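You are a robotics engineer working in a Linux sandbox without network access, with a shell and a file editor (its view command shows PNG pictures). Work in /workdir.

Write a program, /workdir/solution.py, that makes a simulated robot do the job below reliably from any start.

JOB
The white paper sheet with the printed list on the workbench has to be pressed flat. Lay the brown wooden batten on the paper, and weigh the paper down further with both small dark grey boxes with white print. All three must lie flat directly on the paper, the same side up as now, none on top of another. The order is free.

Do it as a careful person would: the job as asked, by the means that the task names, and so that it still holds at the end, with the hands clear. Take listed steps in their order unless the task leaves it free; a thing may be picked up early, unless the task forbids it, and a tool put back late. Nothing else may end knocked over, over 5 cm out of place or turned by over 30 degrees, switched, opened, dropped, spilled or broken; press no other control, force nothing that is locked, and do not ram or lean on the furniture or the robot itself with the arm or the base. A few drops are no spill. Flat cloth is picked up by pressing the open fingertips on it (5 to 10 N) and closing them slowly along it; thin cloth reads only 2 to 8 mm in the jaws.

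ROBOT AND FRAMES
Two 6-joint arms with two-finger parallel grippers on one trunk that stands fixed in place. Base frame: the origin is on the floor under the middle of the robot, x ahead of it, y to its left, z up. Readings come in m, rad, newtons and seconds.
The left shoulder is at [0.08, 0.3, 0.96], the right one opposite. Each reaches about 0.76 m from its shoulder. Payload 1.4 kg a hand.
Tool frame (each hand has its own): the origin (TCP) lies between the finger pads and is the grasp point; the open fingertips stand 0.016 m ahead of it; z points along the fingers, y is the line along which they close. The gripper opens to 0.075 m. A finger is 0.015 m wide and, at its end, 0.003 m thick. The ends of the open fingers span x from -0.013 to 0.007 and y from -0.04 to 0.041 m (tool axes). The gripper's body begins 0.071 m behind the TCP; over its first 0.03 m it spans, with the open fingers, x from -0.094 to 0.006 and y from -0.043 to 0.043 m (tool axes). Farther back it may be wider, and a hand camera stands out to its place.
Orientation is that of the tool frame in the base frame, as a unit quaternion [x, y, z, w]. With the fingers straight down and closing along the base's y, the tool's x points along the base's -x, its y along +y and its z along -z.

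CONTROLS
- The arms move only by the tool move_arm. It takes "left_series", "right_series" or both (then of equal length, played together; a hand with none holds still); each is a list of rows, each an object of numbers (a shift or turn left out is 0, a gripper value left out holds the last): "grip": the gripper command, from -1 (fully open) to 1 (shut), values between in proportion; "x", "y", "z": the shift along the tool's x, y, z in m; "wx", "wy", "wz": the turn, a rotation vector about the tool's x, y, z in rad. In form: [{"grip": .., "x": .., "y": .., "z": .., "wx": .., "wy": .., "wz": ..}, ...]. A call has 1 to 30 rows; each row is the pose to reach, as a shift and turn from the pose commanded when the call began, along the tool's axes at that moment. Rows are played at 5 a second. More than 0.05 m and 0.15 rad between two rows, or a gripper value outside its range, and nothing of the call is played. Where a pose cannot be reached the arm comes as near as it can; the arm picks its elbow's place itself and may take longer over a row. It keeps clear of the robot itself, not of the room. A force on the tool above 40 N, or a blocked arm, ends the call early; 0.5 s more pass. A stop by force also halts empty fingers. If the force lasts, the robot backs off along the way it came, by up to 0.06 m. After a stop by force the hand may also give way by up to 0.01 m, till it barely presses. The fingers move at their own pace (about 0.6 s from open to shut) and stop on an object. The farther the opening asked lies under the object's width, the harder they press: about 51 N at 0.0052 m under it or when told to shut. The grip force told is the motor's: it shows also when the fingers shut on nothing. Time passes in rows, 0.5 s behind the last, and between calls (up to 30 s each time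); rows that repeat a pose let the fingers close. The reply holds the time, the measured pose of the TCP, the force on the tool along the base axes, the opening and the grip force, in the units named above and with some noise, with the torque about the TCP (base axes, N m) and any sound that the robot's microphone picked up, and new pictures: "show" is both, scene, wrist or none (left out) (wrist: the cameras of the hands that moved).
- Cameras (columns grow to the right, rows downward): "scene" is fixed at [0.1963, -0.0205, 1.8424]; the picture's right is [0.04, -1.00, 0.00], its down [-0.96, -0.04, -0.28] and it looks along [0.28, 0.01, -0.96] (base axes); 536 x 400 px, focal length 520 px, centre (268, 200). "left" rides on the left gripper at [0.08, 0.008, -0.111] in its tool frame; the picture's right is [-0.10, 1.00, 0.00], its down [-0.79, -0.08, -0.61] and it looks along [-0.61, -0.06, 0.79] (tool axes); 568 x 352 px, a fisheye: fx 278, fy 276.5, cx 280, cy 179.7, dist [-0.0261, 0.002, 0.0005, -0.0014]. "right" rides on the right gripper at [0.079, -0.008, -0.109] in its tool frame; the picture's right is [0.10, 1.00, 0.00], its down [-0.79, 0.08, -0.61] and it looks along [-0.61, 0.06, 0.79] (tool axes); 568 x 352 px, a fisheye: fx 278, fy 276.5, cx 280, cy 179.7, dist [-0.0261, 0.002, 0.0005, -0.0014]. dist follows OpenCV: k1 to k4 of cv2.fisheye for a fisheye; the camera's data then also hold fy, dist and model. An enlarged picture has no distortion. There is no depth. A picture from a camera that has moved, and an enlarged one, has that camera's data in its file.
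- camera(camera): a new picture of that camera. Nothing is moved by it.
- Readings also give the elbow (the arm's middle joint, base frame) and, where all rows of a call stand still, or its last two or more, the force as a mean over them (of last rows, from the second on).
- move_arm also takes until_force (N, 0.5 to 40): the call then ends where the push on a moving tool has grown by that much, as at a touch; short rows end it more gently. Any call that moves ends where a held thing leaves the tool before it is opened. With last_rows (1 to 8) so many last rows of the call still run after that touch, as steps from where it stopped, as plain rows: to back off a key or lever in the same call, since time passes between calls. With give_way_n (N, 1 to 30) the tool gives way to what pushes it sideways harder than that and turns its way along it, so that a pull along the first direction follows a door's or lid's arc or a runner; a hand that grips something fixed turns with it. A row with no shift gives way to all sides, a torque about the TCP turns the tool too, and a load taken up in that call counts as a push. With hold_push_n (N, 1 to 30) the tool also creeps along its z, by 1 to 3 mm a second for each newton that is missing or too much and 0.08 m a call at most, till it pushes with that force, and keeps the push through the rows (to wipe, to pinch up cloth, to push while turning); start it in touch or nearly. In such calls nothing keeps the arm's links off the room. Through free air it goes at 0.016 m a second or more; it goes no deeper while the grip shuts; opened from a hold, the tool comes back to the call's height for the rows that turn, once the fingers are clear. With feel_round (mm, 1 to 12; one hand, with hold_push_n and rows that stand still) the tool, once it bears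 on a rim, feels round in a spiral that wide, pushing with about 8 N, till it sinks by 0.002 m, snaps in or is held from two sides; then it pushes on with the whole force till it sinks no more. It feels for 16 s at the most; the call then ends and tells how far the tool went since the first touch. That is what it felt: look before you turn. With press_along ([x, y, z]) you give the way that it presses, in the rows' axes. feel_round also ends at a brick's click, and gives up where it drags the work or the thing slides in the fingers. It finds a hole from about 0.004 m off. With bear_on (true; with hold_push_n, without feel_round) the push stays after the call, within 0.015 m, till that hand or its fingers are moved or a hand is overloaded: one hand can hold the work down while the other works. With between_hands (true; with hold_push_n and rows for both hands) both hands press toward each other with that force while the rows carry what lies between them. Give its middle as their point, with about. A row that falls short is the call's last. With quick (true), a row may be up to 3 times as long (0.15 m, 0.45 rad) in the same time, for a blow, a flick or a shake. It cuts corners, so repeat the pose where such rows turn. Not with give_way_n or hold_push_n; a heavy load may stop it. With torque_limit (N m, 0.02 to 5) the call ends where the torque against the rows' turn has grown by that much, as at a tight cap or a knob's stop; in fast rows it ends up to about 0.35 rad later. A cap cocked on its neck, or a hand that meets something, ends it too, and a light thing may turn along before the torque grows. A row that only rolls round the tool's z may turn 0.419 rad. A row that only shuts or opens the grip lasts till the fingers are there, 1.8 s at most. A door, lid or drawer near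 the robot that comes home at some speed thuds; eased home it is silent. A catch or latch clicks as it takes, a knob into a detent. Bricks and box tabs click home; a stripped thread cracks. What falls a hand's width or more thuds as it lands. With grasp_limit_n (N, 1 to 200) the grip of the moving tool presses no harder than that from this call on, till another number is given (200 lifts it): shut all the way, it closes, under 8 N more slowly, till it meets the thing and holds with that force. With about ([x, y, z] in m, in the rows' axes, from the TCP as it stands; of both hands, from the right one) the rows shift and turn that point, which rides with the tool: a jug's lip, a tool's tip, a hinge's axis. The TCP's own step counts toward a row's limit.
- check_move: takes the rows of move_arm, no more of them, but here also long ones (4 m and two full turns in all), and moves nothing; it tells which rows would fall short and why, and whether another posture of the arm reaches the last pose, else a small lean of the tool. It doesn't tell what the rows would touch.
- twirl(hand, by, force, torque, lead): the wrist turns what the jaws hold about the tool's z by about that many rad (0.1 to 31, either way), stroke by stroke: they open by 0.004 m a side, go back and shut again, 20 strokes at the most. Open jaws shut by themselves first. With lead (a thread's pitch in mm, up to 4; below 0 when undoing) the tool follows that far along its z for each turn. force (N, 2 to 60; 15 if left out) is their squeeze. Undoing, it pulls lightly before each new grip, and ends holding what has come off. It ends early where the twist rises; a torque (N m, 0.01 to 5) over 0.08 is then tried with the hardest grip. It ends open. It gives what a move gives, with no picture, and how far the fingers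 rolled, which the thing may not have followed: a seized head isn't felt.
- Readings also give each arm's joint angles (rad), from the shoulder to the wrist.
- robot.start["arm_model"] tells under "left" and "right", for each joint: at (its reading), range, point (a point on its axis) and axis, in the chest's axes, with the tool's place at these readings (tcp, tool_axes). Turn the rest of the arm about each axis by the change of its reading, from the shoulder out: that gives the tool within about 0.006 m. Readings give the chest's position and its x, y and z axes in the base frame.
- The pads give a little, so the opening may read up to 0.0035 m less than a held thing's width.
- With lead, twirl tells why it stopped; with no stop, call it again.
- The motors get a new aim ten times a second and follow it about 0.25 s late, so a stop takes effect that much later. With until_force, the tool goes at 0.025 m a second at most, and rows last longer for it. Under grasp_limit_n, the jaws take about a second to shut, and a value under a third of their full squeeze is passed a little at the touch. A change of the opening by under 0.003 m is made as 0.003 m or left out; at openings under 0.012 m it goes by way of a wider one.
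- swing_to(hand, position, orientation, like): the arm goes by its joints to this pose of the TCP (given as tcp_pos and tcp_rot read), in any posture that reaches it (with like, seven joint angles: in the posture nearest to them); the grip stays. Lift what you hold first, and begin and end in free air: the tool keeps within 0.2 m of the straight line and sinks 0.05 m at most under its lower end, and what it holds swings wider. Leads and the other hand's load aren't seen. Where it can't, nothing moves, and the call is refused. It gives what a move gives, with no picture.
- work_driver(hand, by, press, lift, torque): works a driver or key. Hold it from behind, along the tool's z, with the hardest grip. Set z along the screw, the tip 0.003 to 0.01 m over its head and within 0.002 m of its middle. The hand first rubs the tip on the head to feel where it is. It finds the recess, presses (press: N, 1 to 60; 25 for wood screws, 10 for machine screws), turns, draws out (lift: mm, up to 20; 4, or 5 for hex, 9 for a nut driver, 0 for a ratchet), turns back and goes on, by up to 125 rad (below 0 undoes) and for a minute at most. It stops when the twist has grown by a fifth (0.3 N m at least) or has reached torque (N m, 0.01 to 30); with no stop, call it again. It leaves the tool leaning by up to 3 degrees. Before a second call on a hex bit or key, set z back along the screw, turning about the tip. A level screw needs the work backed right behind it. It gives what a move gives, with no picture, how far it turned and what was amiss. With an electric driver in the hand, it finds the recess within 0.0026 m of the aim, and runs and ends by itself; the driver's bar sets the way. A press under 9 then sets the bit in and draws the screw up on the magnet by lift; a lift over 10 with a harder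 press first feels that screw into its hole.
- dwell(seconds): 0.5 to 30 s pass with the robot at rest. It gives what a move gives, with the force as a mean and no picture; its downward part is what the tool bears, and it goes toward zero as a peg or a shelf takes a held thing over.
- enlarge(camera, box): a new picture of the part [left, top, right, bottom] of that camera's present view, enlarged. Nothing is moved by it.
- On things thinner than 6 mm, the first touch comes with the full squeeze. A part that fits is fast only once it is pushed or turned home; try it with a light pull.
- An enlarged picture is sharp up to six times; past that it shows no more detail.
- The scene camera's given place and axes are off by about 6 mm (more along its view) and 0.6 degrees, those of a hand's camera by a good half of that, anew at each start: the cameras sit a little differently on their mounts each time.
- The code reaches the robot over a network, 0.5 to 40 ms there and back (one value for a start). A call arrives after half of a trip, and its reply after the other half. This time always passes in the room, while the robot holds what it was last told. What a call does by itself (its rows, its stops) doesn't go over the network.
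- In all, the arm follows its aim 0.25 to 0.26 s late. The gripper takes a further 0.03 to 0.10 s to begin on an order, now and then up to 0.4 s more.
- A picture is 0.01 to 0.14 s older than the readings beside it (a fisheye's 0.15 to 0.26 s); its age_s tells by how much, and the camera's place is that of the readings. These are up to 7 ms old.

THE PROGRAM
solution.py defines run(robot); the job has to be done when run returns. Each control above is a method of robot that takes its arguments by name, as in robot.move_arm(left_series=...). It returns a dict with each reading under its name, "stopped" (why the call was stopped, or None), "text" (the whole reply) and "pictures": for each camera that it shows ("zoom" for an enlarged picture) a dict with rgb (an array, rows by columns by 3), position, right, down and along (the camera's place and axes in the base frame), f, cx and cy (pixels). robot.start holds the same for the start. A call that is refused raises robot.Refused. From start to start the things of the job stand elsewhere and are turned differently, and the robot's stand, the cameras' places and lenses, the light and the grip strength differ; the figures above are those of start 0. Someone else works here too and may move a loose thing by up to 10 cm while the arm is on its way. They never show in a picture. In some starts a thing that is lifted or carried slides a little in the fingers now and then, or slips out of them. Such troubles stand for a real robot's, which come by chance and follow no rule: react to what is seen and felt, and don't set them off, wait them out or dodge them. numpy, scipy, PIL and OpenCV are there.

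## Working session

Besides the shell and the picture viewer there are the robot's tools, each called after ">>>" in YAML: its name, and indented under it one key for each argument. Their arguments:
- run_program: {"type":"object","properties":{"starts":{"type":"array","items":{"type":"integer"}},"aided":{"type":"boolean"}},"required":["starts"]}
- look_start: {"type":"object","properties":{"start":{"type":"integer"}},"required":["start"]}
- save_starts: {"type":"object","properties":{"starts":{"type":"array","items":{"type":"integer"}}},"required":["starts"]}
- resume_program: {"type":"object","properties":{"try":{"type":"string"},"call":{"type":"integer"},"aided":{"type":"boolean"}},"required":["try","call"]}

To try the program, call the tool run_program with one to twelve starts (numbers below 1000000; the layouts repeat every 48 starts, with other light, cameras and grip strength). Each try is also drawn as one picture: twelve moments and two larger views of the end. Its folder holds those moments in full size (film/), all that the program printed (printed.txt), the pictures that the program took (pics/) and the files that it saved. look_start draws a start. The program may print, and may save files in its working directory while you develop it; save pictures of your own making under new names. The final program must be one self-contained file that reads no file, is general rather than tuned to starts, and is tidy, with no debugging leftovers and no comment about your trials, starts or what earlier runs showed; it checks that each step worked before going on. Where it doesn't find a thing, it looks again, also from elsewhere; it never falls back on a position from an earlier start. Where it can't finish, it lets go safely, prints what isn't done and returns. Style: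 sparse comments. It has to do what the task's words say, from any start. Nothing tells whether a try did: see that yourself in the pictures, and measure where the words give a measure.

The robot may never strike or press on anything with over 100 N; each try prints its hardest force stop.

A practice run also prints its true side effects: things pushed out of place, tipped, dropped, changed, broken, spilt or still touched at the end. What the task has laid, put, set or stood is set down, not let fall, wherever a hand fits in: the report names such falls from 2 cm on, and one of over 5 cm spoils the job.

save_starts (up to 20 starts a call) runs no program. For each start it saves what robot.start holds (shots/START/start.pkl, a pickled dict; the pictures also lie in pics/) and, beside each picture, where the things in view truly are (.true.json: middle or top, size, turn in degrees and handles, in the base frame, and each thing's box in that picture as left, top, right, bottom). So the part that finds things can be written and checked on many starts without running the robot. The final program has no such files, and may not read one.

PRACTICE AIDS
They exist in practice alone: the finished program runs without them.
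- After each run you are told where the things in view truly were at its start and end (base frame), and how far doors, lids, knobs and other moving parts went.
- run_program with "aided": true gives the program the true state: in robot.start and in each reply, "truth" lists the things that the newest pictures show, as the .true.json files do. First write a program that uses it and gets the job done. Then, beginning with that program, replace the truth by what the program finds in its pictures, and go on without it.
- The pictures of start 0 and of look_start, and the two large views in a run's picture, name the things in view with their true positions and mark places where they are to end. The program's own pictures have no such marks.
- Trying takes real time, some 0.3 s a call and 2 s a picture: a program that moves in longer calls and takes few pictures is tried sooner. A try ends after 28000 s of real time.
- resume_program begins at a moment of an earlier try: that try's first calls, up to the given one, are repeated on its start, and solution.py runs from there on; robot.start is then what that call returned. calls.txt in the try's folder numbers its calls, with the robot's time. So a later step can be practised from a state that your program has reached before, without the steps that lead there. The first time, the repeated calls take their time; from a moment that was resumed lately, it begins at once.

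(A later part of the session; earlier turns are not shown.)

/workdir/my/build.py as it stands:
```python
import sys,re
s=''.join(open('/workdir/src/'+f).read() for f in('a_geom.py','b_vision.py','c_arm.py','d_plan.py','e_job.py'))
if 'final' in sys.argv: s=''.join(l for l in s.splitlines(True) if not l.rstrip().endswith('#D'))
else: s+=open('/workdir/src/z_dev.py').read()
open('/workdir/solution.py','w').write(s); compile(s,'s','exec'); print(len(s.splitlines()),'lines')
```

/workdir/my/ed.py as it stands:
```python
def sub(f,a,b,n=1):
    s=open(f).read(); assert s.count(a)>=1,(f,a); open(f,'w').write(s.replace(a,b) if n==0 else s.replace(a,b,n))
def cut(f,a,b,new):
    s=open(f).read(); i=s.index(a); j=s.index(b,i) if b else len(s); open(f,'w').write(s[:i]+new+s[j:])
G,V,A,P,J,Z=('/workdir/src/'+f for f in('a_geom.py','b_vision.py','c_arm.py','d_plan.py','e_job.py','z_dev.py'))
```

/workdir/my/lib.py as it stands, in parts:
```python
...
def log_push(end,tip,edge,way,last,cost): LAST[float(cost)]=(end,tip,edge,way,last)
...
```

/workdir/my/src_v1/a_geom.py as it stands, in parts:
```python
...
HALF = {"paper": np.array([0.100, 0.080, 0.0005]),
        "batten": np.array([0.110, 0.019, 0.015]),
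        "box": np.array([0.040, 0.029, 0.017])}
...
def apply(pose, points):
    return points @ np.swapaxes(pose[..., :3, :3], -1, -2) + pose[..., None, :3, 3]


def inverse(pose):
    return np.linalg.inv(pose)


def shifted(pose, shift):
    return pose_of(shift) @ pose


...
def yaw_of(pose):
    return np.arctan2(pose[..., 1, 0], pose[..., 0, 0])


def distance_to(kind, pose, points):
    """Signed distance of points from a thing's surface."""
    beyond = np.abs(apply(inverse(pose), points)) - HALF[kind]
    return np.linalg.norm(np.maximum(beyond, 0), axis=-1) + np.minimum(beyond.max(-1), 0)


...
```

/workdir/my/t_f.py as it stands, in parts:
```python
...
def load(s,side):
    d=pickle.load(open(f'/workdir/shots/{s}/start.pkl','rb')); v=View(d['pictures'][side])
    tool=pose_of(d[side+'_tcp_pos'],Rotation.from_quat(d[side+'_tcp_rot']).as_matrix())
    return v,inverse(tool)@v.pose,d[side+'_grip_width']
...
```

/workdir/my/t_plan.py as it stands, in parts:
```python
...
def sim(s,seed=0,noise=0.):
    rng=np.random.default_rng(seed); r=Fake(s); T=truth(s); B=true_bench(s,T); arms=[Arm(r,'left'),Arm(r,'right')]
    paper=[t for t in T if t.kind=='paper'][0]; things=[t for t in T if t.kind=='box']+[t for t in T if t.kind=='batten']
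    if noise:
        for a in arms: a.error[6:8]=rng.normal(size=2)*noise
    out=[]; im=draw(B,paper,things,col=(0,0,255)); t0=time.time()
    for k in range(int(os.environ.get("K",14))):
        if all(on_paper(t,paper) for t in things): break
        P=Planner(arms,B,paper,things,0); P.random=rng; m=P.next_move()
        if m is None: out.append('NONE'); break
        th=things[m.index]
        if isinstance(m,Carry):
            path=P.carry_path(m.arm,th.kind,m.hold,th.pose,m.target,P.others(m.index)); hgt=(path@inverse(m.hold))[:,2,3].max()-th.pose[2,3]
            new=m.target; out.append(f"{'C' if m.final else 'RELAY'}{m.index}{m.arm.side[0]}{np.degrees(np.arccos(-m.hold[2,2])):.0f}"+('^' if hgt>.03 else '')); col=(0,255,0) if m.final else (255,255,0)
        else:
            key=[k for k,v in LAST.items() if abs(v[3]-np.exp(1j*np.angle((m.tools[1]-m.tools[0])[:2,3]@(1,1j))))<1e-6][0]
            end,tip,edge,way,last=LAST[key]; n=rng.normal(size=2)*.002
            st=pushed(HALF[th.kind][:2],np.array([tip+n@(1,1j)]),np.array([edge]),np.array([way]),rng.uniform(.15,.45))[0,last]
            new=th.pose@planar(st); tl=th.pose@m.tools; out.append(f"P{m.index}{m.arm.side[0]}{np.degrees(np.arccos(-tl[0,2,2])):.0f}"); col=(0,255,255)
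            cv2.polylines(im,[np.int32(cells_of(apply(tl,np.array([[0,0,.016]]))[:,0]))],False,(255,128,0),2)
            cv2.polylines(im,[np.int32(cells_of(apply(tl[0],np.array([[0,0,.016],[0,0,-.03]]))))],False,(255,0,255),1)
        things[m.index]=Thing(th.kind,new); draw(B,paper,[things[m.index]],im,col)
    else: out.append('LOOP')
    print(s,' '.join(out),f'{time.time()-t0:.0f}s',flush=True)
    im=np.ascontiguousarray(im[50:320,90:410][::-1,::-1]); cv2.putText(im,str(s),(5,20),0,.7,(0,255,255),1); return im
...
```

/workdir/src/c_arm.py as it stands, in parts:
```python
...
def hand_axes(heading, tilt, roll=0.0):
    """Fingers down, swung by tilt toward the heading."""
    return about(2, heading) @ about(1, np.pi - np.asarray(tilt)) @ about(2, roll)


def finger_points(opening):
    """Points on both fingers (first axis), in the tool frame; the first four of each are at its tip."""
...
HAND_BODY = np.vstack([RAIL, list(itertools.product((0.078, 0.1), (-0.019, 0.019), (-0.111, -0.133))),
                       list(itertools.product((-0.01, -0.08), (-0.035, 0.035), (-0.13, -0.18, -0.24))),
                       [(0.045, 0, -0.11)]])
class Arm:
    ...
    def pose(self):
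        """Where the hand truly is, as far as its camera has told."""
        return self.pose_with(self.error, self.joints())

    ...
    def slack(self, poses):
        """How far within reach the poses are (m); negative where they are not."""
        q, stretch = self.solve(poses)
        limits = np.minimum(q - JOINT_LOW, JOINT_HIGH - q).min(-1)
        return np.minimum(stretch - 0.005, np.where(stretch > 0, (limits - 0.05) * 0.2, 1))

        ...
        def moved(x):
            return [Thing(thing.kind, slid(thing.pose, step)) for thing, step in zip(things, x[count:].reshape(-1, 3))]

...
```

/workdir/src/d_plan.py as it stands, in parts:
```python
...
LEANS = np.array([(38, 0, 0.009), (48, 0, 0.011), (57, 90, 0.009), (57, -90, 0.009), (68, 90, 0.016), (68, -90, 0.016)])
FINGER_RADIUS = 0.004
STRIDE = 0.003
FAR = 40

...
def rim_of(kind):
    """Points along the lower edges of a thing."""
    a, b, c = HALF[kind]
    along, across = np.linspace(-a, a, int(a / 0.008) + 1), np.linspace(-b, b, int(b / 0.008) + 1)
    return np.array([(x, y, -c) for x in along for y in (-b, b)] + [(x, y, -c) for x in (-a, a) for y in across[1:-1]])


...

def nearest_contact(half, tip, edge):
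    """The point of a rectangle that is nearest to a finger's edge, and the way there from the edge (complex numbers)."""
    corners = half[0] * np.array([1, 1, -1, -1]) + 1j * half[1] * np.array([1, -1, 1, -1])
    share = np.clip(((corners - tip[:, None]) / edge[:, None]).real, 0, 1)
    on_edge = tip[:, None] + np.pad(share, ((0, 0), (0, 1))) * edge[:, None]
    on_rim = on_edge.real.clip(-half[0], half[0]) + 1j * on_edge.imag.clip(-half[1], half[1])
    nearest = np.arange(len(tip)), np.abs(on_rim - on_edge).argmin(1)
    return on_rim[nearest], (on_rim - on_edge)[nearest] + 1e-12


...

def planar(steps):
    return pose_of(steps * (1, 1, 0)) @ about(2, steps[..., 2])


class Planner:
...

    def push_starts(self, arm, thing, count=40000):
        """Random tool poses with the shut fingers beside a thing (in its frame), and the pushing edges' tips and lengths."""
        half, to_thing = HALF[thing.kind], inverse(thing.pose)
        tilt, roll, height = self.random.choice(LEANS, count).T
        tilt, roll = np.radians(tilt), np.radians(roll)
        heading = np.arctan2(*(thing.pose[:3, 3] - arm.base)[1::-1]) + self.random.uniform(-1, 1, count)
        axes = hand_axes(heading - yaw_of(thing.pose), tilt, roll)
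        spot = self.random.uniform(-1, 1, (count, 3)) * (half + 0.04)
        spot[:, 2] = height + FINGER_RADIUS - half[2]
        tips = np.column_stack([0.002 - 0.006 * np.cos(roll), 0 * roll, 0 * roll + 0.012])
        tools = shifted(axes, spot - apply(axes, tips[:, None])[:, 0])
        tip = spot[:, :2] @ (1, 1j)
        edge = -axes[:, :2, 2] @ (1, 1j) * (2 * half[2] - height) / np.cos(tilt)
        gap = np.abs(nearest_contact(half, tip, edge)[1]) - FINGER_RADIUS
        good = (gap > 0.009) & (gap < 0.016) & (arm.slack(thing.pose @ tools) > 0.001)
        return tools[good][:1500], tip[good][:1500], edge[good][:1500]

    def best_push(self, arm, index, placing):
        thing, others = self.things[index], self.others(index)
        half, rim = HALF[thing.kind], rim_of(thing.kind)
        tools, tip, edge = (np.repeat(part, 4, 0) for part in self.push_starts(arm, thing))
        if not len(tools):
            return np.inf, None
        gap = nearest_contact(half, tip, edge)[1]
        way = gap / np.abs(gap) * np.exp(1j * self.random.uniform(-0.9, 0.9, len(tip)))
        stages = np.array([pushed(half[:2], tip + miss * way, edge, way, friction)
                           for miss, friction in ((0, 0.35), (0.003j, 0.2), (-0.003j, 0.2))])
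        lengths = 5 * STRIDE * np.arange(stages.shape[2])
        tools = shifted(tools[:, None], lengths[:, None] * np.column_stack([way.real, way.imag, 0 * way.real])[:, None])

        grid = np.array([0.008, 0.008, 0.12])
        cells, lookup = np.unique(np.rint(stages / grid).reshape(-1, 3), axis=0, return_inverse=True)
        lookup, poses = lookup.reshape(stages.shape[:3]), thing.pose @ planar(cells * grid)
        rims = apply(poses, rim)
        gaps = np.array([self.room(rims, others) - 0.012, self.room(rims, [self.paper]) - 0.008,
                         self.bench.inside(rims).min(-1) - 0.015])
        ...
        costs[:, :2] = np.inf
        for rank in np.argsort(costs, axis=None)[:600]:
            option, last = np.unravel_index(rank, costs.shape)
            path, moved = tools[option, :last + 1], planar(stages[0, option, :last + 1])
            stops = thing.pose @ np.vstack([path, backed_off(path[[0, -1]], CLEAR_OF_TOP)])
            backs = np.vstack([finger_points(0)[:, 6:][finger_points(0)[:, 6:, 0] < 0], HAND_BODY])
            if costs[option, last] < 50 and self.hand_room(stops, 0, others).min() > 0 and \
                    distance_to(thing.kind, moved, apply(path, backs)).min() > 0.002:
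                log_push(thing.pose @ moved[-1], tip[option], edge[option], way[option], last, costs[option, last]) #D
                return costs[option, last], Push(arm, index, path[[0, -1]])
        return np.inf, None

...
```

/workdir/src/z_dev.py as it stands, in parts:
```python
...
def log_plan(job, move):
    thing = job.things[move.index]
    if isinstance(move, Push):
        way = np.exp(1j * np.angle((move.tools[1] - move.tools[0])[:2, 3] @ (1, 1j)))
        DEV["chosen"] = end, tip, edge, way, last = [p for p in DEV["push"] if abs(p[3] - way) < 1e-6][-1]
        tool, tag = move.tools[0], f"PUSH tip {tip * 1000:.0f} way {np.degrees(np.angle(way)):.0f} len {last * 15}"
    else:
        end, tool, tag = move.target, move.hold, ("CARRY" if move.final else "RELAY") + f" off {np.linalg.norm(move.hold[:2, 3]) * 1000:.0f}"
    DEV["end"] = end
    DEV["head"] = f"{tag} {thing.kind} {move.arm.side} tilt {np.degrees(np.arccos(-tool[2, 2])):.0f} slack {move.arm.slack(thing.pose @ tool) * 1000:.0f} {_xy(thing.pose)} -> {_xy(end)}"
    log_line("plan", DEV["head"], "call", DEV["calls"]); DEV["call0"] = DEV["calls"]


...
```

```bash
cd /workdir/my; cat > t_push.py <<'E'
from lib import *
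import glob
def dense(opening=0):
    f=finger_points(opening); out=[]
    prof=np.array(((0.016, -0.010, 0.003), (0.0, -0.021, 0.005), (-0.02, -0.036, 0.009),(-0.036, -0.055, 0.016), (-0.055, -0.094, 0.028),(-.071,-.094,.028)))
    for z in np.arange(.016,-.072,-.002):
        b=np.interp(-z,-prof[:,0],prof[:,1]); t=np.interp(-z,-prof[:,0],prof[:,2])
        for x in np.linspace(b,.006,12):
            for y in (-t,t): out.append((x,y,z))
    return np.array(out)
D=dense()
for d in sys.argv[1:]:
    log,fits=pickle.load(open(d+'/log.pkl','rb'))
    for f in fits:
        if 'push' not in f or not f['real']: continue
        start,endp=f['real']; P=f['before']; k=f['kind']
        st=P@f['tools'][0]
        dd=distance_to(k,P,apply(st,D)); i=dd.argmin(); db=distance_to(k,P,apply(st,HAND_BODY))
        end,tip,edge,way,last=f['push']
        got=inverse(P)@f['after']; pl=inverse(P)@end
        w=lambda a:(np.degrees(a)+90)%180-90
        print(d[-8:],k,'tilt %.0f roll %.0f'%(np.degrees(np.arccos(-st[2,2])),np.degrees(np.arctan2(st[2,1],-st[2,0]))),'gap %.1f'%(dd[i]*1000),D[i]*1000,'body %.0f'%(db.min()*1000),'plan',pl[:2,3]*1000,'%.0f'%w(yaw_of(pl)),'got',got[:2,3]*1000,'%.0f'%w(yaw_of(got)))
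E
python3 t_push.py ../runs/015_*; grep -n "plan PUSH" -A22 ../runs/015_start8/dbg.txt | tail -26 | cut -c1-210
```

```text
5_start3 box tilt 68 roll -90 gap 9.6 [  6.     9.87 -22.  ] body 42 plan [-33.52  53.2 ] 45 got [-46.    51.98] 31
5_start7 box tilt 48 roll 0 gap 2.0 [  6.   -13.38 -30.  ] body 30 plan [-12.67  71.4 ] 25 got [-6.02 58.62] 19
5_start7 box tilt 68 roll 90 gap 10.7 [ 6.  -6.6 -8. ] body 31 plan [78.85 22.98] 31 got [76.64 21.97] 16
5_start7 box tilt 57 roll -90 gap 9.7 [ 6.  -6.2 -6. ] body 56 plan [-38.34  53.74] 44 got [-34.72  35.04] 17
5_start7 box tilt 48 roll 0 gap -0.1 [  6.   -11.63 -26.  ] body 30 plan [-1.72 35.61] 26 got [ 1.93 30.36] 24
5_start8 box tilt 68 roll 90 gap 10.7 [  6.   -10.75 -24.  ] body 38 plan [57.82 54.67] -32 got [60.67 55.05] -14
5_start8 box tilt 57 roll 90 gap -8.0 [  6.   -27.37 -54.  ] body 9 plan [-6.46 42.55] -26 got [-13.67  52.62] -31
143-       truth [('ten', [0.36, 0.054, 0.895], -130.0, 0), ('ist', [0.402, 0.02, 0.88], None, None), ('box', [0.642, -0.123, 0.897], 64.0, 0), ('box', [0.381, -0.045, 0.897], 139.0, 0)]
144-PLAN 68 PUSH tip -28-68j way 59 len 105 box right tilt 68 slack 13 (685,-199,79) -> (642,-132,47) got (643,-129,65)
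--
147:plan PUSH tip 24-67j way 118 len 75 box right tilt 57 slack 23 (643,-129,65) -> (601,-116,39) call 83
148-     mv 85 222.3 [-1.98 -1.36 -3.6 ] dq [-0.1   0.05  0.04  0.85  0.07 -0.42] trim [ 0.03  0.27 -0.31 -0.21  0.03  0.19] F [-4.1, -1.0, -0.8] 0.0
149-   look v23 True err [-11.25  -5.84  13.68] [-2.53 -5.14  0.29] change [ 0.33 -0.44  0.64] [-0.06  0.03 -0.07] [80.  0.  0.  0.] [87.  0.  0.  0.]
150-       truth [('ten', [0.36, 0.054, 0.895], -130.0, 0), ('ist', [0.402, 0.02, 0.88], None, None), ('box', [0.642, -0.123, 0.897], 64.0, 0), ('box', [0.381, -0.045, 0.897], 139.0, 0)]
151-     mv 87 225.8 [ 1.64 -0.26 -3.91] dq [-0.06  0.88 -1.02  0.66 -0.1   0.02] trim [ 0.05 -0.18  0.2  -0.54  0.08  0.18] F [-6.8, -0.8, -0.6] 0.0
152-   look v24 True err [-10.78  -5.54  13.99] [-2.48 -4.99  0.26] change [ 0.11  0.51 -0.71] [-0.08  0.17  0.04] [69.  0.  0.  0.] [87.  0.  0.  0.]
153-       truth [('ten', [0.36, 0.054, 0.895], -130.0, 0), ('ist', [0.402, 0.02, 0.88], None, None), ('box', [0.642, -0.123, 0.897], 64.0, 0), ('box', [0.381, -0.045, 0.897], 139.0, 0)]
154-     mv 89 230.0 [ 3.16 -2.78 10.69] dq [-0.29 -0.84  0.53 -1.5  -0.12  0.26] trim [ 0.15  0.12  0.01 -0.02  0.12  0.09] F [-4.7, -0.7, 1.4] 0.0
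155-     mv 90 231.2 [ 3.91 -2.38 10.16] dq [-0.24 -0.41 -0.41 -0.75 -0.03 -0.03] trim [0.24 0.26 0.16 0.24 0.14 0.1 ] F [-5.0, -2.0, 1.6] 0.0
156-     mv 91 232.3 [ 3.88 -2.28 10.1 ] dq [-0.21 -0.56  0.05 -1.24  0.07  0.16] trim [0.31 0.45 0.14 0.67 0.11 0.04] F [-1.6, -1.3, 3.3] 0.0
157-     mv 92 233.4 [ 3.6  -1.97 10.07] dq [-0.21 -0.51 -0.12 -1.03 -0.08  0.03] trim [0.38 0.63 0.18 1.02 0.14 0.03] F [0.7, -1.0, 3.5] 0.0
158-     mv 93 234.6 [ 4.12 -2.17  9.49] dq [-0.18 -0.36 -0.4  -0.75  0.2   0.19] trim [ 0.44  0.75  0.32  1.28  0.07 -0.04] F [-7.0, -3.2, 2.7] 0.0
159-  at start [ 4.12 -2.17  9.49]
160-     mv 94 239.5 [10.   -0.59 14.14] dq [-0.05 -0.02 -1.05 -1.99  0.49  0.9 ] trim [ 0.44  0.75  0.32  1.28  0.07 -0.04] F [5.3, -1.8, 2.0] 0.0
161-  at end [10.   -0.59 14.14]
162-     mv 95 242.5 [ -3.11   3.7  -11.91] dq [ 0.46  0.99 -0.08  0.94  0.24 -0.04] trim [ 0.21  0.26  0.36  0.81 -0.05 -0.02] F [4.4, 1.0, -1.1] 0.0
163-     mv 96 244.6 [-2.98  2.85 -6.05] dq [0.48 0.18 0.39 0.5  0.51 0.18] trim [-0.03  0.17  0.16  0.56 -0.3  -0.11] F [5.2, 0.6, 0.2] 0.0
164-     mv 98 251.9 [-3.73  0.69 -0.39] dq [-0.1  -0.24  0.22  0.65 -0.26 -0.15] trim [ 0.03  0.29  0.05  0.24 -0.17 -0.03] F [0.6, 1.0, -1.3] 0.075
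165-   fit box 0.77 0.55
166-   fit box 0.65 0.91
167-   fit batten 0.87 0.82
168-   fit paper 0.05 0.96
169- survey v25 [('box', [589.0, -118.0], 33.5), ('box', [382.0, -49.0], 138.7), ('batten', [362.0, 50.0], 49.9), ('paper', [403.0, 15.0], 48.8)]
```

```bash
cd /workdir/my; cat > /tmp/e.py <<'E'
from ed import *
cut(P,'FINGER_RADIUS = 0.004','FAR = 40','''# The four long edges of the shut fingers in the tool frame: their tips and their ends at the hand.
EDGE_TIPS = np.array([(x, y, 0.016) for x in (0.006, -0.010) for y in (-0.002, 0.002)])
EDGE_ROOTS = np.array([(x, y, -0.055) for x in (0.006, -0.070) for y in (-0.022, 0.022)])
SKIN = 0.004
STRIDE = 0.003
''')
cut(P,'def nearest_contact','def planar','''def pushing_edges(half, tools):
    """The finger edges from their tips up to a thing's top, seen from above in its frame (complex numbers)."""
    tips, roots = apply(tools, EDGE_TIPS), apply(tools, EDGE_ROOTS)
    share = np.clip((half[2] - tips[..., 2]) / np.maximum((roots - tips)[..., 2], 1e-6), 0.01, 1)
    return tips[..., :2] @ (1, 1j), share * ((roots - tips)[..., :2] @ (1, 1j))


def nearest_contact(half, tips, edges):
    """The point of a rectangle, SKIN under its rim, that is nearest to the edges, and the way from them to it."""
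    a, b = half[:2] - SKIN
    corners = np.array([a + 1j * b, a - 1j * b, -a + 1j * b, -a - 1j * b])
    share = np.clip(((corners - tips[..., None]) / edges[..., None]).real, 0, 1)
    on_edge = np.hstack([tips, (tips[..., None] + share * edges[..., None]).reshape(-1, 16)])
    on_rim = on_edge.real.clip(-a, a) + 1j * on_edge.imag.clip(-b, b)
    nearest = np.arange(len(tips)), np.abs(on_rim - on_edge).argmin(1)
    return on_rim[nearest], (on_rim - on_edge)[nearest] + 1e-12


def pushed(half, tips, edges, way, friction):
    """The shifts and turns (x, y, yaw) that a sliding thing has made after every fifth stride of the fingers."""
    middle, yaw, stages, gyration = 0 * way, np.zeros(len(way)), [], GYRATION * (half[:2] ** 2).sum()
    for stride in range(36):
        turn = np.exp(1j * yaw)
        point, gap = nearest_contact(half, (tips + (stride * STRIDE * way - middle)[:, None]) / turn[:, None],
                                     edges / turn[:, None])
        normal = gap / np.abs(gap)
        lever = 1j * (point - SKIN * normal)
        sticking = way / turn - lever * (way / turn * lever.conj()).real / (gyration + np.abs(lever) ** 2)
        force = normal * np.exp(1j * np.angle(sticking / normal).clip(-friction, friction))
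        spin = (force * lever.conj()).real / gyration
        amount = np.maximum(SKIN - np.abs(gap), 0) / ((force + spin * lever) / normal).real
        middle, yaw = middle + turn * force * amount, yaw + spin * amount
        if stride % 5 == 0:
            stages.append(np.column_stack([middle.real, middle.imag, yaw]))
    return np.stack(stages, 1)


''')
sub(P,'FAR = 40','GYRATION = 1.0\nFAR = 40')
cut(P,'    def push_starts','        lengths = 5','''    def push_starts(self, arm, thing, count=40000):
        """Random tool poses, in a thing's frame, with the shut fingers just beside it."""
        half = HALF[thing.kind]
        tilt, roll, height = self.random.choice(LEANS, count).T
        heading = np.arctan2(*(thing.pose[:3, 3] - arm.base)[1::-1]) + self.random.uniform(-1, 1, count)
        axes = hand_axes(heading - yaw_of(thing.pose), np.radians(tilt), np.radians(roll))
        spot = self.random.uniform(-1, 1, (count, 3)) * (half + 0.045)
        spot[:, 2] = height - half[2] - apply(axes, EDGE_TIPS)[..., 2].min(1)
        tools = shifted(axes, spot)
        gap = np.abs(nearest_contact(half, *pushing_edges(half, tools))[1]) - SKIN
        return tools[(gap > 0.008) & (gap < 0.015) & (arm.slack(thing.pose @ tools) > 0.001)][:1500]

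    def best_push(self, arm, index, placing):
        thing, others = self.things[index], self.others(index)
        half, rim = HALF[thing.kind], rim_of(thing.kind)
        tools = np.repeat(self.push_starts(arm, thing), 4, 0)
        if not len(tools):
            return np.inf, None
        tips, edges = pushing_edges(half, tools)
        gap = nearest_contact(half, tips, edges)[1]
        way = gap / np.abs(gap) * np.exp(1j * self.random.uniform(-0.9, 0.9, len(tools)))
        stages = np.array([pushed(half, tips + miss * way[:, None], edges, way, friction)
                           for miss, friction in ((0, 0.35), (0.003j, 0.2), (-0.003j, 0.2))])
''')
sub(P,'log_push(thing.pose @ moved[-1], tip[option], edge[option],','log_push(thing.pose @ moved[-1], tips[option], edges[option],')
sub(Z,'tip {tip * 1000:.0f} way','tip {tip.mean() * 1000:.0f} way')
sub('/workdir/my/t_plan.py','pushed(HALF[th.kind][:2],','pushed(HALF[th.kind],')
E
PYTHONPATH=. python3 /tmp/e.py
cat > t_cal.py <<'E'
from lib import *
import lib
R=[]
for d in sys.argv[1:]:
    log,fits=pickle.load(open(d+'/log.pkl','rb')); prev=None
    for f in fits:
        if 'push' not in f or not f['real'] or (prev is not None and np.allclose(prev,f['real'][0])): continue
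        prev=f['real'][0]
        start,endp=f['real']; P=start@inverse(f['tools'][0])
        got=inverse(f['before'])@f['after']; g=np.r_[got[:2,3],(yaw_of(got)+np.pi/2)%np.pi-np.pi/2]
        R.append((d[-11:],f['kind'],f['tools'],inverse(P)@endp,g))
def pred(k,tools,endp,fr,real=True):
    h=HALF[k]; tips,edges=pushing_edges(h,tools[:1]); tp=np.array([[0,0,.016]])
    w=(apply(endp if real else tools[1],tp)-apply(tools[0],tp))[0,:2]@(1,1j)
    st=pushed(h,tips,edges,np.array([w/abs(w)]),fr)[0]
    return np.array([np.interp(abs(w),np.arange(8)*.015,c) for c in st.T])
sc=np.array([1000,1000,57.3])
for real in (True,False):
  print('real',real)
  for gy in (.5,.75,1,1.3,1.7):
    lib.GYRATION=gy
    print(gy,[round(float(np.mean([np.abs((pred(k,t,e,fr,real)-g)*sc).sum() for n,k,t,e,g in R])),1) for fr in (0.05,.15,.3,.45,.6,.8)])
lib.GYRATION=float(os.environ.get('GY',1))
for n,k,t,e,g in R: print(n,k,'tilt %.0f'%np.degrees(np.arccos(-t[0,2,2])),g*sc,*[pred(k,t,e,fr)*sc for fr in (.15,.45,.8)])
E
python3 t_cal.py ../runs/015_*
```

```text
real True
0.5 [48.7, 47.1, 43.7, 41.5, 40.1, 38.2]
0.75 [39.7, 40.9, 38.8, 36.9, 35.2, 33.3]
1 [34.0, 37.6, 36.5, 34.8, 32.9, 30.8]
1.3 [32.6, 35.5, 35.8, 34.2, 32.2, 29.8]
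1.7 [35.3, 35.9, 36.5, 35.9, 33.9, 31.4]
real False
0.5 [53.5, 50.8, 47.0, 44.7, 43.9, 41.6]
0.75 [44.6, 44.2, 41.9, 40.1, 38.3, 36.9]
1 [36.0, 39.9, 39.1, 37.5, 35.6, 33.2]
1.3 [35.0, 38.8, 39.6, 37.5, 35.4, 32.8]
1.7 [38.8, 40.0, 40.5, 38.6, 36.5, 33.7]
/015_start3 box tilt 68 [-46.    51.98  30.67] [-36.63  48.8   33.83] [-29.53  50.64  40.57] [-29.53  50.64  40.57]
/015_start7 box tilt 48 [-6.02 58.62 18.75] [-0.83 71.92  2.45] [-0.83 71.92  2.45] [-0.83 71.92  2.45]
/015_start7 box tilt 68 [76.64 21.97 16.03] [74.29 17.26 15.7 ] [76.15  9.9  15.06] [76.15  9.9  15.06]
/015_start7 box tilt 57 [-34.72  35.04  17.  ] [-38.36  54.6   41.32] [-37.93  54.74  41.62] [-37.93  54.74  41.62]
/015_start7 box tilt 48 [ 1.93 30.36 24.24] [-1.1  39.24 19.53] [ 1.44 39.75 20.82] [ 1.47 39.76 20.84]
/015_start8 box tilt 68 [ 60.67  55.05 -14.28] [ 50.85  51.07 -28.29] [ 50.36  51.06 -29.26] [ 50.36  51.06 -29.26]
/015_start8 box tilt 57 [-13.67  52.62 -31.19] [32.91 20.45  3.55] [ 19.46  26.09 -13.47] [  6.48  30.02 -24.74]
```

```bash
cd /workdir; python3 my/build.py; cd my; (OMP_NUM_THREADS=1 python3 t_plan.py p0.png 3 5 7 8 10 16 &  OMP_NUM_THREADS=1 python3 t_plan.py p1.png 24 26 33 37 42 45; wait)
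```

```text
1347 lines
3 C2r39 P0r57 C0r50 C1r45 13s
24 C1l15 C0r39 RELAY2l55 C2r45^ 14s
26 C2r39 C1r55 P0r57 C0r50 13s
5 C0r39 P1l38 C1l33 RELAY2l55 C2r39 23s
33 C1l15 C2r25 P0r68 C0r55^ 11s
7 P1l48 C2r39 C1l33 P0r57 C0l55^ 14s
37 P1l38 C1l25 P0r68 C0r50 RELAY2l50 C2r39^ 20s
8 C1l15 C2r50^ P0r48 C0r39 14s
42 C2r39 P0l68 C0r50 C1l33 13s
10 C2r15 C1l33 P0r68 C0r50 14s
16 P1l68 C2r39 C1l55 C0r55 13s
45 P1l57 P1l68 C2l50^ P1l57 P1l57 P1l57 P1l57 P1l57 P1l57 P1l57 P1l57 P1l57 P1l57 P1l57 LOOP 29s
```

>>> run_program:
  starts: [10,16,24,26,33,37,42]
  aided: true

```text
start 10: the program ran to its end; ended at 257 s after 103 calls; force stops 0; side effects: none; picture: runs/016_start10/film.png
truly, at the start (base frame, m): rough batten middle [0.497, -0.124, 0.895], turned -148.0 degrees; punch list middle [0.402, 0.02, 0.881], its own corners [[0.276, -0.003, 0.88], [0.396, -0.108, 0.88], [0.528, 0.043, 0.88], [0.407, 0.148, 0.88]], 100% lying open; one-inch brad box middle [0.685, -0.148, 0.897], turned -84.0 degrees; one-inch brad box middle [0.596, 0.156, 0.897], turned -16.0 degrees; battery charger middle [0.7, 0.262, 0.904], turned -45.0 degrees
truly, at the end (base frame, m): rough batten middle [0.365, 0.056, 0.895], turned -131.0 degrees; punch list middle [0.402, 0.02, 0.88], its own corners [[0.276, -0.003, 0.88], [0.397, -0.108, 0.88], [0.528, 0.043, 0.88], [0.407, 0.148, 0.88]], 100% lying open; one-inch brad box middle [0.399, -0.043, 0.897], turned 49.0 degrees; one-inch brad box middle [0.465, 0.047, 0.897], turned -41.0 degrees; battery charger middle [0.7, 0.262, 0.904], turned -45.0 degrees
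truly, parts that move: radio volume knob turns from 0 (shut) to 240 (open) degrees: 0 at the start, 0 to 0 on the way, 0 at the end; radio tuning knob turns from 0 (shut) to 240 (open) degrees: 60 at the start, 60 to 60 on the way, 60 at the end; outlet reset button slides from 0 (shut) to 3 (open) mm: -0 at the start, -0 to -0 on the way, -0 at the end; outlet test button slides from 0 (shut) to 3 (open) mm: -0 at the start, -0 to -0 on the way, -0 at the end; radio aerial turns from 0 (shut) to 90 (open) degrees: -0 at the start, -0 to -0 on the way, -0 at the end; moisture meter button slides from 0 (shut) to 3 (open) mm: -0 at the start, -0 to -0 on the way, -0 at the end
The batten and both boxes lie on the paper.

start 16: the program ran to its end; ended at 286 s after 112 calls; force stops 0; side effects: none; picture: runs/016_start16/film.png
truly, at the start (base frame, m): rough batten middle [0.568, -0.054, 0.895], turned 35.0 degrees; punch list middle [0.472, 0.091, 0.881], its own corners [[0.346, 0.067, 0.88], [0.467, -0.037, 0.88], [0.598, 0.114, 0.88], [0.478, 0.218, 0.88]], 100% lying open; one-inch brad box middle [0.715, -0.12, 0.897], turned -10.0 degrees; one-inch brad box middle [0.719, 0.128, 0.897], turned 26.0 degrees
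truly, at the end (base frame, m): rough batten middle [0.434, 0.124, 0.895], turned 49.0 degrees; punch list middle [0.472, 0.091, 0.88], its own corners [[0.346, 0.068, 0.88], [0.467, -0.037, 0.88], [0.598, 0.113, 0.88], [0.478, 0.218, 0.88]], 100% lying open; one-inch brad box middle [0.531, 0.101, 0.897], turned 49.0 degrees; one-inch brad box middle [0.455, 0.027, 0.897], turned -42.0 degrees
truly, parts that move: radio volume knob turns from 0 (shut) to 240 (open) degrees: 0 at the start, 0 to 0 on the way, 0 at the end; outlet reset button slides from 0 (shut) to 3 (open) mm: -0 at the start, -0 to -0 on the way, -0 at the end; outlet test button slides from 0 (shut) to 3 (open) mm: -0 at the start, -0 to -0 on the way, -0 at the end; radio aerial turns from 0 (shut) to 90 (open) degrees: -0 at the start, -0 to -0 on the way, -0 at the end; radio tuning knob turns from 0 (shut) to 240 (open) degrees: 60 at the start, 60 to 60 on the way, 60 at the end; moisture meter button slides from 0 (shut) to 3 (open) mm: -0 at the start, -0 to -0 on the way, -0 at the end; laser measure button slides from 0 (shut) to 3 (open) mm: -0 at the start, -0 to -0 on the way, -0 at the end
Trying anew: the box is not where it was
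The batten and both boxes lie on the paper.

start 24: the program ran to its end; ended at 264 s after 106 calls; force stops 0; side effects: none; picture: runs/016_start24/film.png
truly, at the start (base frame, m): rough batten middle [0.689, -0.002, 0.895], turned -61.0 degrees; punch list middle [0.437, -0.016, 0.881], its own corners [[0.311, -0.039, 0.88], [0.432, -0.143, 0.88], [0.563, 0.007, 0.88], [0.442, 0.112, 0.88]], 100% lying open; one-inch brad box middle [0.634, -0.235, 0.897], turned 162.0 degrees; one-inch brad box middle [0.484, 0.182, 0.897], turned 13.0 degrees; battery charger middle [0.735, 0.226, 0.904], turned -45.0 degrees
truly, at the end (base frame, m): rough batten middle [0.402, 0.023, 0.895], turned 49.0 degrees; punch list middle [0.437, -0.015, 0.88], its own corners [[0.311, -0.037, 0.88], [0.431, -0.143, 0.88], [0.563, 0.008, 0.88], [0.442, 0.113, 0.88]], 100% lying open; one-inch brad box middle [0.5, 0.0, 0.897], turned -132.0 degrees; one-inch brad box middle [0.416, -0.082, 0.897], turned -41.0 degrees; battery charger middle [0.735, 0.226, 0.904], turned -45.0 degrees
truly, parts that move: radio volume knob turns from 0 (shut) to 240 (open) degrees: 0 at the start, 0 to 0 on the way, 0 at the end; radio aerial turns from 0 (shut) to 90 (open) degrees: -0 at the start, -0 to -0 on the way, -0 at the end; outlet reset button slides from 0 (shut) to 3 (open) mm: -0 at the start, -0 to -0 on the way, -0 at the end; outlet test button slides from 0 (shut) to 3 (open) mm: -0 at the start, -0 to -0 on the way, -0 at the end; radio tuning knob turns from 0 (shut) to 240 (open) degrees: 60 at the start, 60 to 60 on the way, 60 at the end
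The batten and both boxes lie on the paper.

start 26: the program ran to its end; ended at 264 s after 103 calls; force stops 0; side effects: none; picture: runs/016_start26/film.png
truly, at the start (base frame, m): rough batten middle [0.606, -0.074, 0.895], turned 35.0 degrees; punch list middle [0.402, -0.051, 0.881], its own corners [[0.276, -0.074, 0.88], [0.396, -0.179, 0.88], [0.528, -0.028, 0.88], [0.407, 0.077, 0.88]], 100% lying open; one-inch brad box middle [0.7, -0.202, 0.897], turned 120.0 degrees; one-inch brad box middle [0.585, 0.1, 0.897], turned -116.0 degrees; battery charger middle [0.7, 0.191, 0.904], turned -45.0 degrees; battery charger cord middle [0.803, 0.217, 1.001]
truly, at the end (base frame, m): rough batten middle [0.361, -0.018, 0.895], turned 50.0 degrees; punch list middle [0.402, -0.051, 0.88], its own corners [[0.276, -0.074, 0.88], [0.396, -0.179, 0.88], [0.528, -0.028, 0.88], [0.407, 0.077, 0.88]], 100% lying open; one-inch brad box middle [0.401, -0.113, 0.897], turned -131.0 degrees; one-inch brad box middle [0.463, -0.039, 0.897], turned -131.0 degrees; battery charger middle [0.7, 0.191, 0.904], turned -45.0 degrees
truly, parts that move: radio volume knob turns from 0 (shut) to 240 (open) degrees: 0 at the start, 0 to 0 on the way, 0 at the end; radio tuning knob turns from 0 (shut) to 240 (open) degrees: 60 at the start, 60 to 60 on the way, 60 at the end; radio aerial turns from 0 (shut) to 90 (open) degrees: -0 at the start, -0 to -0 on the way, -0 at the end; outlet test button slides from 0 (shut) to 3 (open) mm: -0 at the start, -0 to -0 on the way, -0 at the end; moisture meter button slides from 0 (shut) to 3 (open) mm: -0 at the start, -0 to -0 on the way, -0 at the end; laser measure button slides from 0 (shut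) to 3 (open) mm: -0 at the start, -0 to -0 on the way, -0 at the end
The batten and both boxes lie on the paper.

start 33: the program ran to its end; ended at 279 s after 117 calls; force stops 0; side effects: none; picture: runs/016_start33/film.png
truly, at the start (base frame, m): rough batten middle [0.532, -0.205, 0.895], turned -144.0 degrees; punch list middle [0.402, -0.051, 0.881], its own corners [[0.276, -0.074, 0.88], [0.396, -0.179, 0.88], [0.528, -0.028, 0.88], [0.407, 0.077, 0.88]], 100% lying open; one-inch brad box middle [0.733, -0.192, 0.897], turned 79.0 degrees; one-inch brad box middle [0.479, 0.172, 0.897], turned -15.0 degrees; battery charger middle [0.7, 0.191, 0.904], turned -45.0 degrees; battery charger cord middle [0.803, 0.217, 1.001]
truly, at the end (base frame, m): rough batten middle [0.438, -0.084, 0.895], turned -131.0 degrees; punch list middle [0.402, -0.051, 0.88], its own corners [[0.276, -0.073, 0.88], [0.396, -0.179, 0.88], [0.528, -0.029, 0.88], [0.408, 0.077, 0.88]], 100% lying open; one-inch brad box middle [0.341, -0.068, 0.897], turned 48.0 degrees; one-inch brad box middle [0.419, 0.014, 0.897], turned -41.0 degrees; battery charger middle [0.7, 0.191, 0.904], turned -45.0 degrees
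truly, parts that move: radio volume knob turns from 0 (shut) to 240 (open) degrees: 0 at the start, 0 to 0 on the way, 0 at the end; radio tuning knob turns from 0 (shut) to 240 (open) degrees: 60 at the start, 60 to 60 on the way, 60 at the end; moisture meter button slides from 0 (shut) to 3 (open) mm: -0 at the start, -0 to -0 on the way, -0 at the end; radio aerial turns from 0 (shut) to 90 (open) degrees: -0 at the start, -0 to -0 on the way, -0 at the end; laser measure button slides from 0 (shut) to 3 (open) mm: -0 at the start, -0 to -0 on the way, -0 at the end
Trying anew: stopped in row 4 (right hand): the held thing left the tool; the commanded pose is now the measured one
The batten and both boxes lie on the paper.

start 37: the program ran to its end; ended at 395 s after 150 calls; force stops 0; side effects: none; picture: runs/016_start37/film.png
truly, at the start (base frame, m): rough batten middle [0.658, -0.059, 0.895], turned 125.0 degrees; punch list middle [0.402, -0.051, 0.881], its own corners [[0.276, -0.074, 0.88], [0.396, -0.179, 0.88], [0.528, -0.028, 0.88], [0.407, 0.077, 0.88]], 100% lying open; one-inch brad box middle [0.699, -0.256, 0.897], turned 122.0 degrees; one-inch brad box middle [0.548, 0.254, 0.897], turned 91.0 degrees; battery charger middle [0.7, 0.191, 0.904], turned -45.0 degrees; battery charger cord middle [0.803, 0.217, 1.001]
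truly, at the end (base frame, m): rough batten middle [0.439, -0.083, 0.895], turned -131.0 degrees; punch list middle [0.402, -0.051, 0.88], its own corners [[0.276, -0.073, 0.88], [0.396, -0.179, 0.88], [0.528, -0.029, 0.88], [0.408, 0.077, 0.88]], 100% lying open; one-inch brad box middle [0.342, -0.061, 0.897], turned -132.0 degrees; one-inch brad box middle [0.42, 0.015, 0.897], turned 139.0 degrees; battery charger middle [0.7, 0.191, 0.904], turned -45.0 degrees
truly, parts that move: radio volume knob turns from 0 (shut) to 240 (open) degrees: 0 at the start, 0 to 0 on the way, 0 at the end; outlet reset button slides from 0 (shut) to 3 (open) mm: -0 at the start, -0 to -0 on the way, -0 at the end; outlet test button slides from 0 (shut) to 3 (open) mm: -0 at the start, -0 to -0 on the way, -0 at the end; radio tuning knob turns from 0 (shut) to 240 (open) degrees: 60 at the start, 60 to 60 on the way, 60 at the end; moisture meter button slides from 0 (shut) to 3 (open) mm: -0 at the start, -0 to -0 on the way, -0 at the end; radio aerial turns from 0 (shut) to 90 (open) degrees: -0 at the start, -0 to -0 on the way, -0 at the end; laser measure button slides from 0 (shut) to 3 (open) mm: -0 at the start, -0 to -0 on the way, -0 at the end
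The batten and both boxes lie on the paper.

start 42: the program ran to its end; ended at 268 s after 110 calls; force stops 0; side effects: none; picture: runs/016_start42/film.png
truly, at the start (base frame, m): rough batten middle [0.57, -0.096, 0.895], turned 48.0 degrees; punch list middle [0.437, -0.016, 0.881], its own corners [[0.311, -0.039, 0.88], [0.432, -0.143, 0.88], [0.563, 0.007, 0.88], [0.442, 0.112, 0.88]], 100% lying open; one-inch brad box middle [0.682, -0.112, 0.897], turned 123.0 degrees; one-inch brad box middle [0.484, 0.207, 0.897], turned 160.0 degrees; battery charger middle [0.735, 0.226, 0.904], turned -45.0 degrees
truly, at the end (base frame, m): rough batten middle [0.4, 0.015, 0.895], turned 49.0 degrees; punch list middle [0.438, -0.017, 0.88], its own corners [[0.312, -0.04, 0.88], [0.433, -0.145, 0.88], [0.564, 0.006, 0.88], [0.444, 0.111, 0.88]], 100% lying open; one-inch brad box middle [0.42, -0.078, 0.897], turned 139.0 degrees; one-inch brad box middle [0.499, 0.011, 0.897], turned 139.0 degrees; battery charger middle [0.735, 0.226, 0.904], turned -45.0 degrees
truly, parts that move: radio volume knob turns from 0 (shut) to 240 (open) degrees: 0 at the start, 0 to 0 on the way, 0 at the end; radio tuning knob turns from 0 (shut) to 240 (open) degrees: 60 at the start, 60 to 60 on the way, 60 at the end; radio aerial turns from 0 (shut) to 90 (open) degrees: -0 at the start, -0 to -0 on the way, -0 at the end; outlet reset button slides from 0 (shut) to 3 (open) mm: -0 at the start, -0 to -0 on the way, -0 at the end; outlet test button slides from 0 (shut) to 3 (open) mm: -0 at the start, -0 to -0 on the way, -0 at the end; moisture meter button slides from 0 (shut) to 3 (open) mm: -0 at the start, -0 to -0 on the way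, -0 at the end
The batten and both boxes lie on the paper.
```

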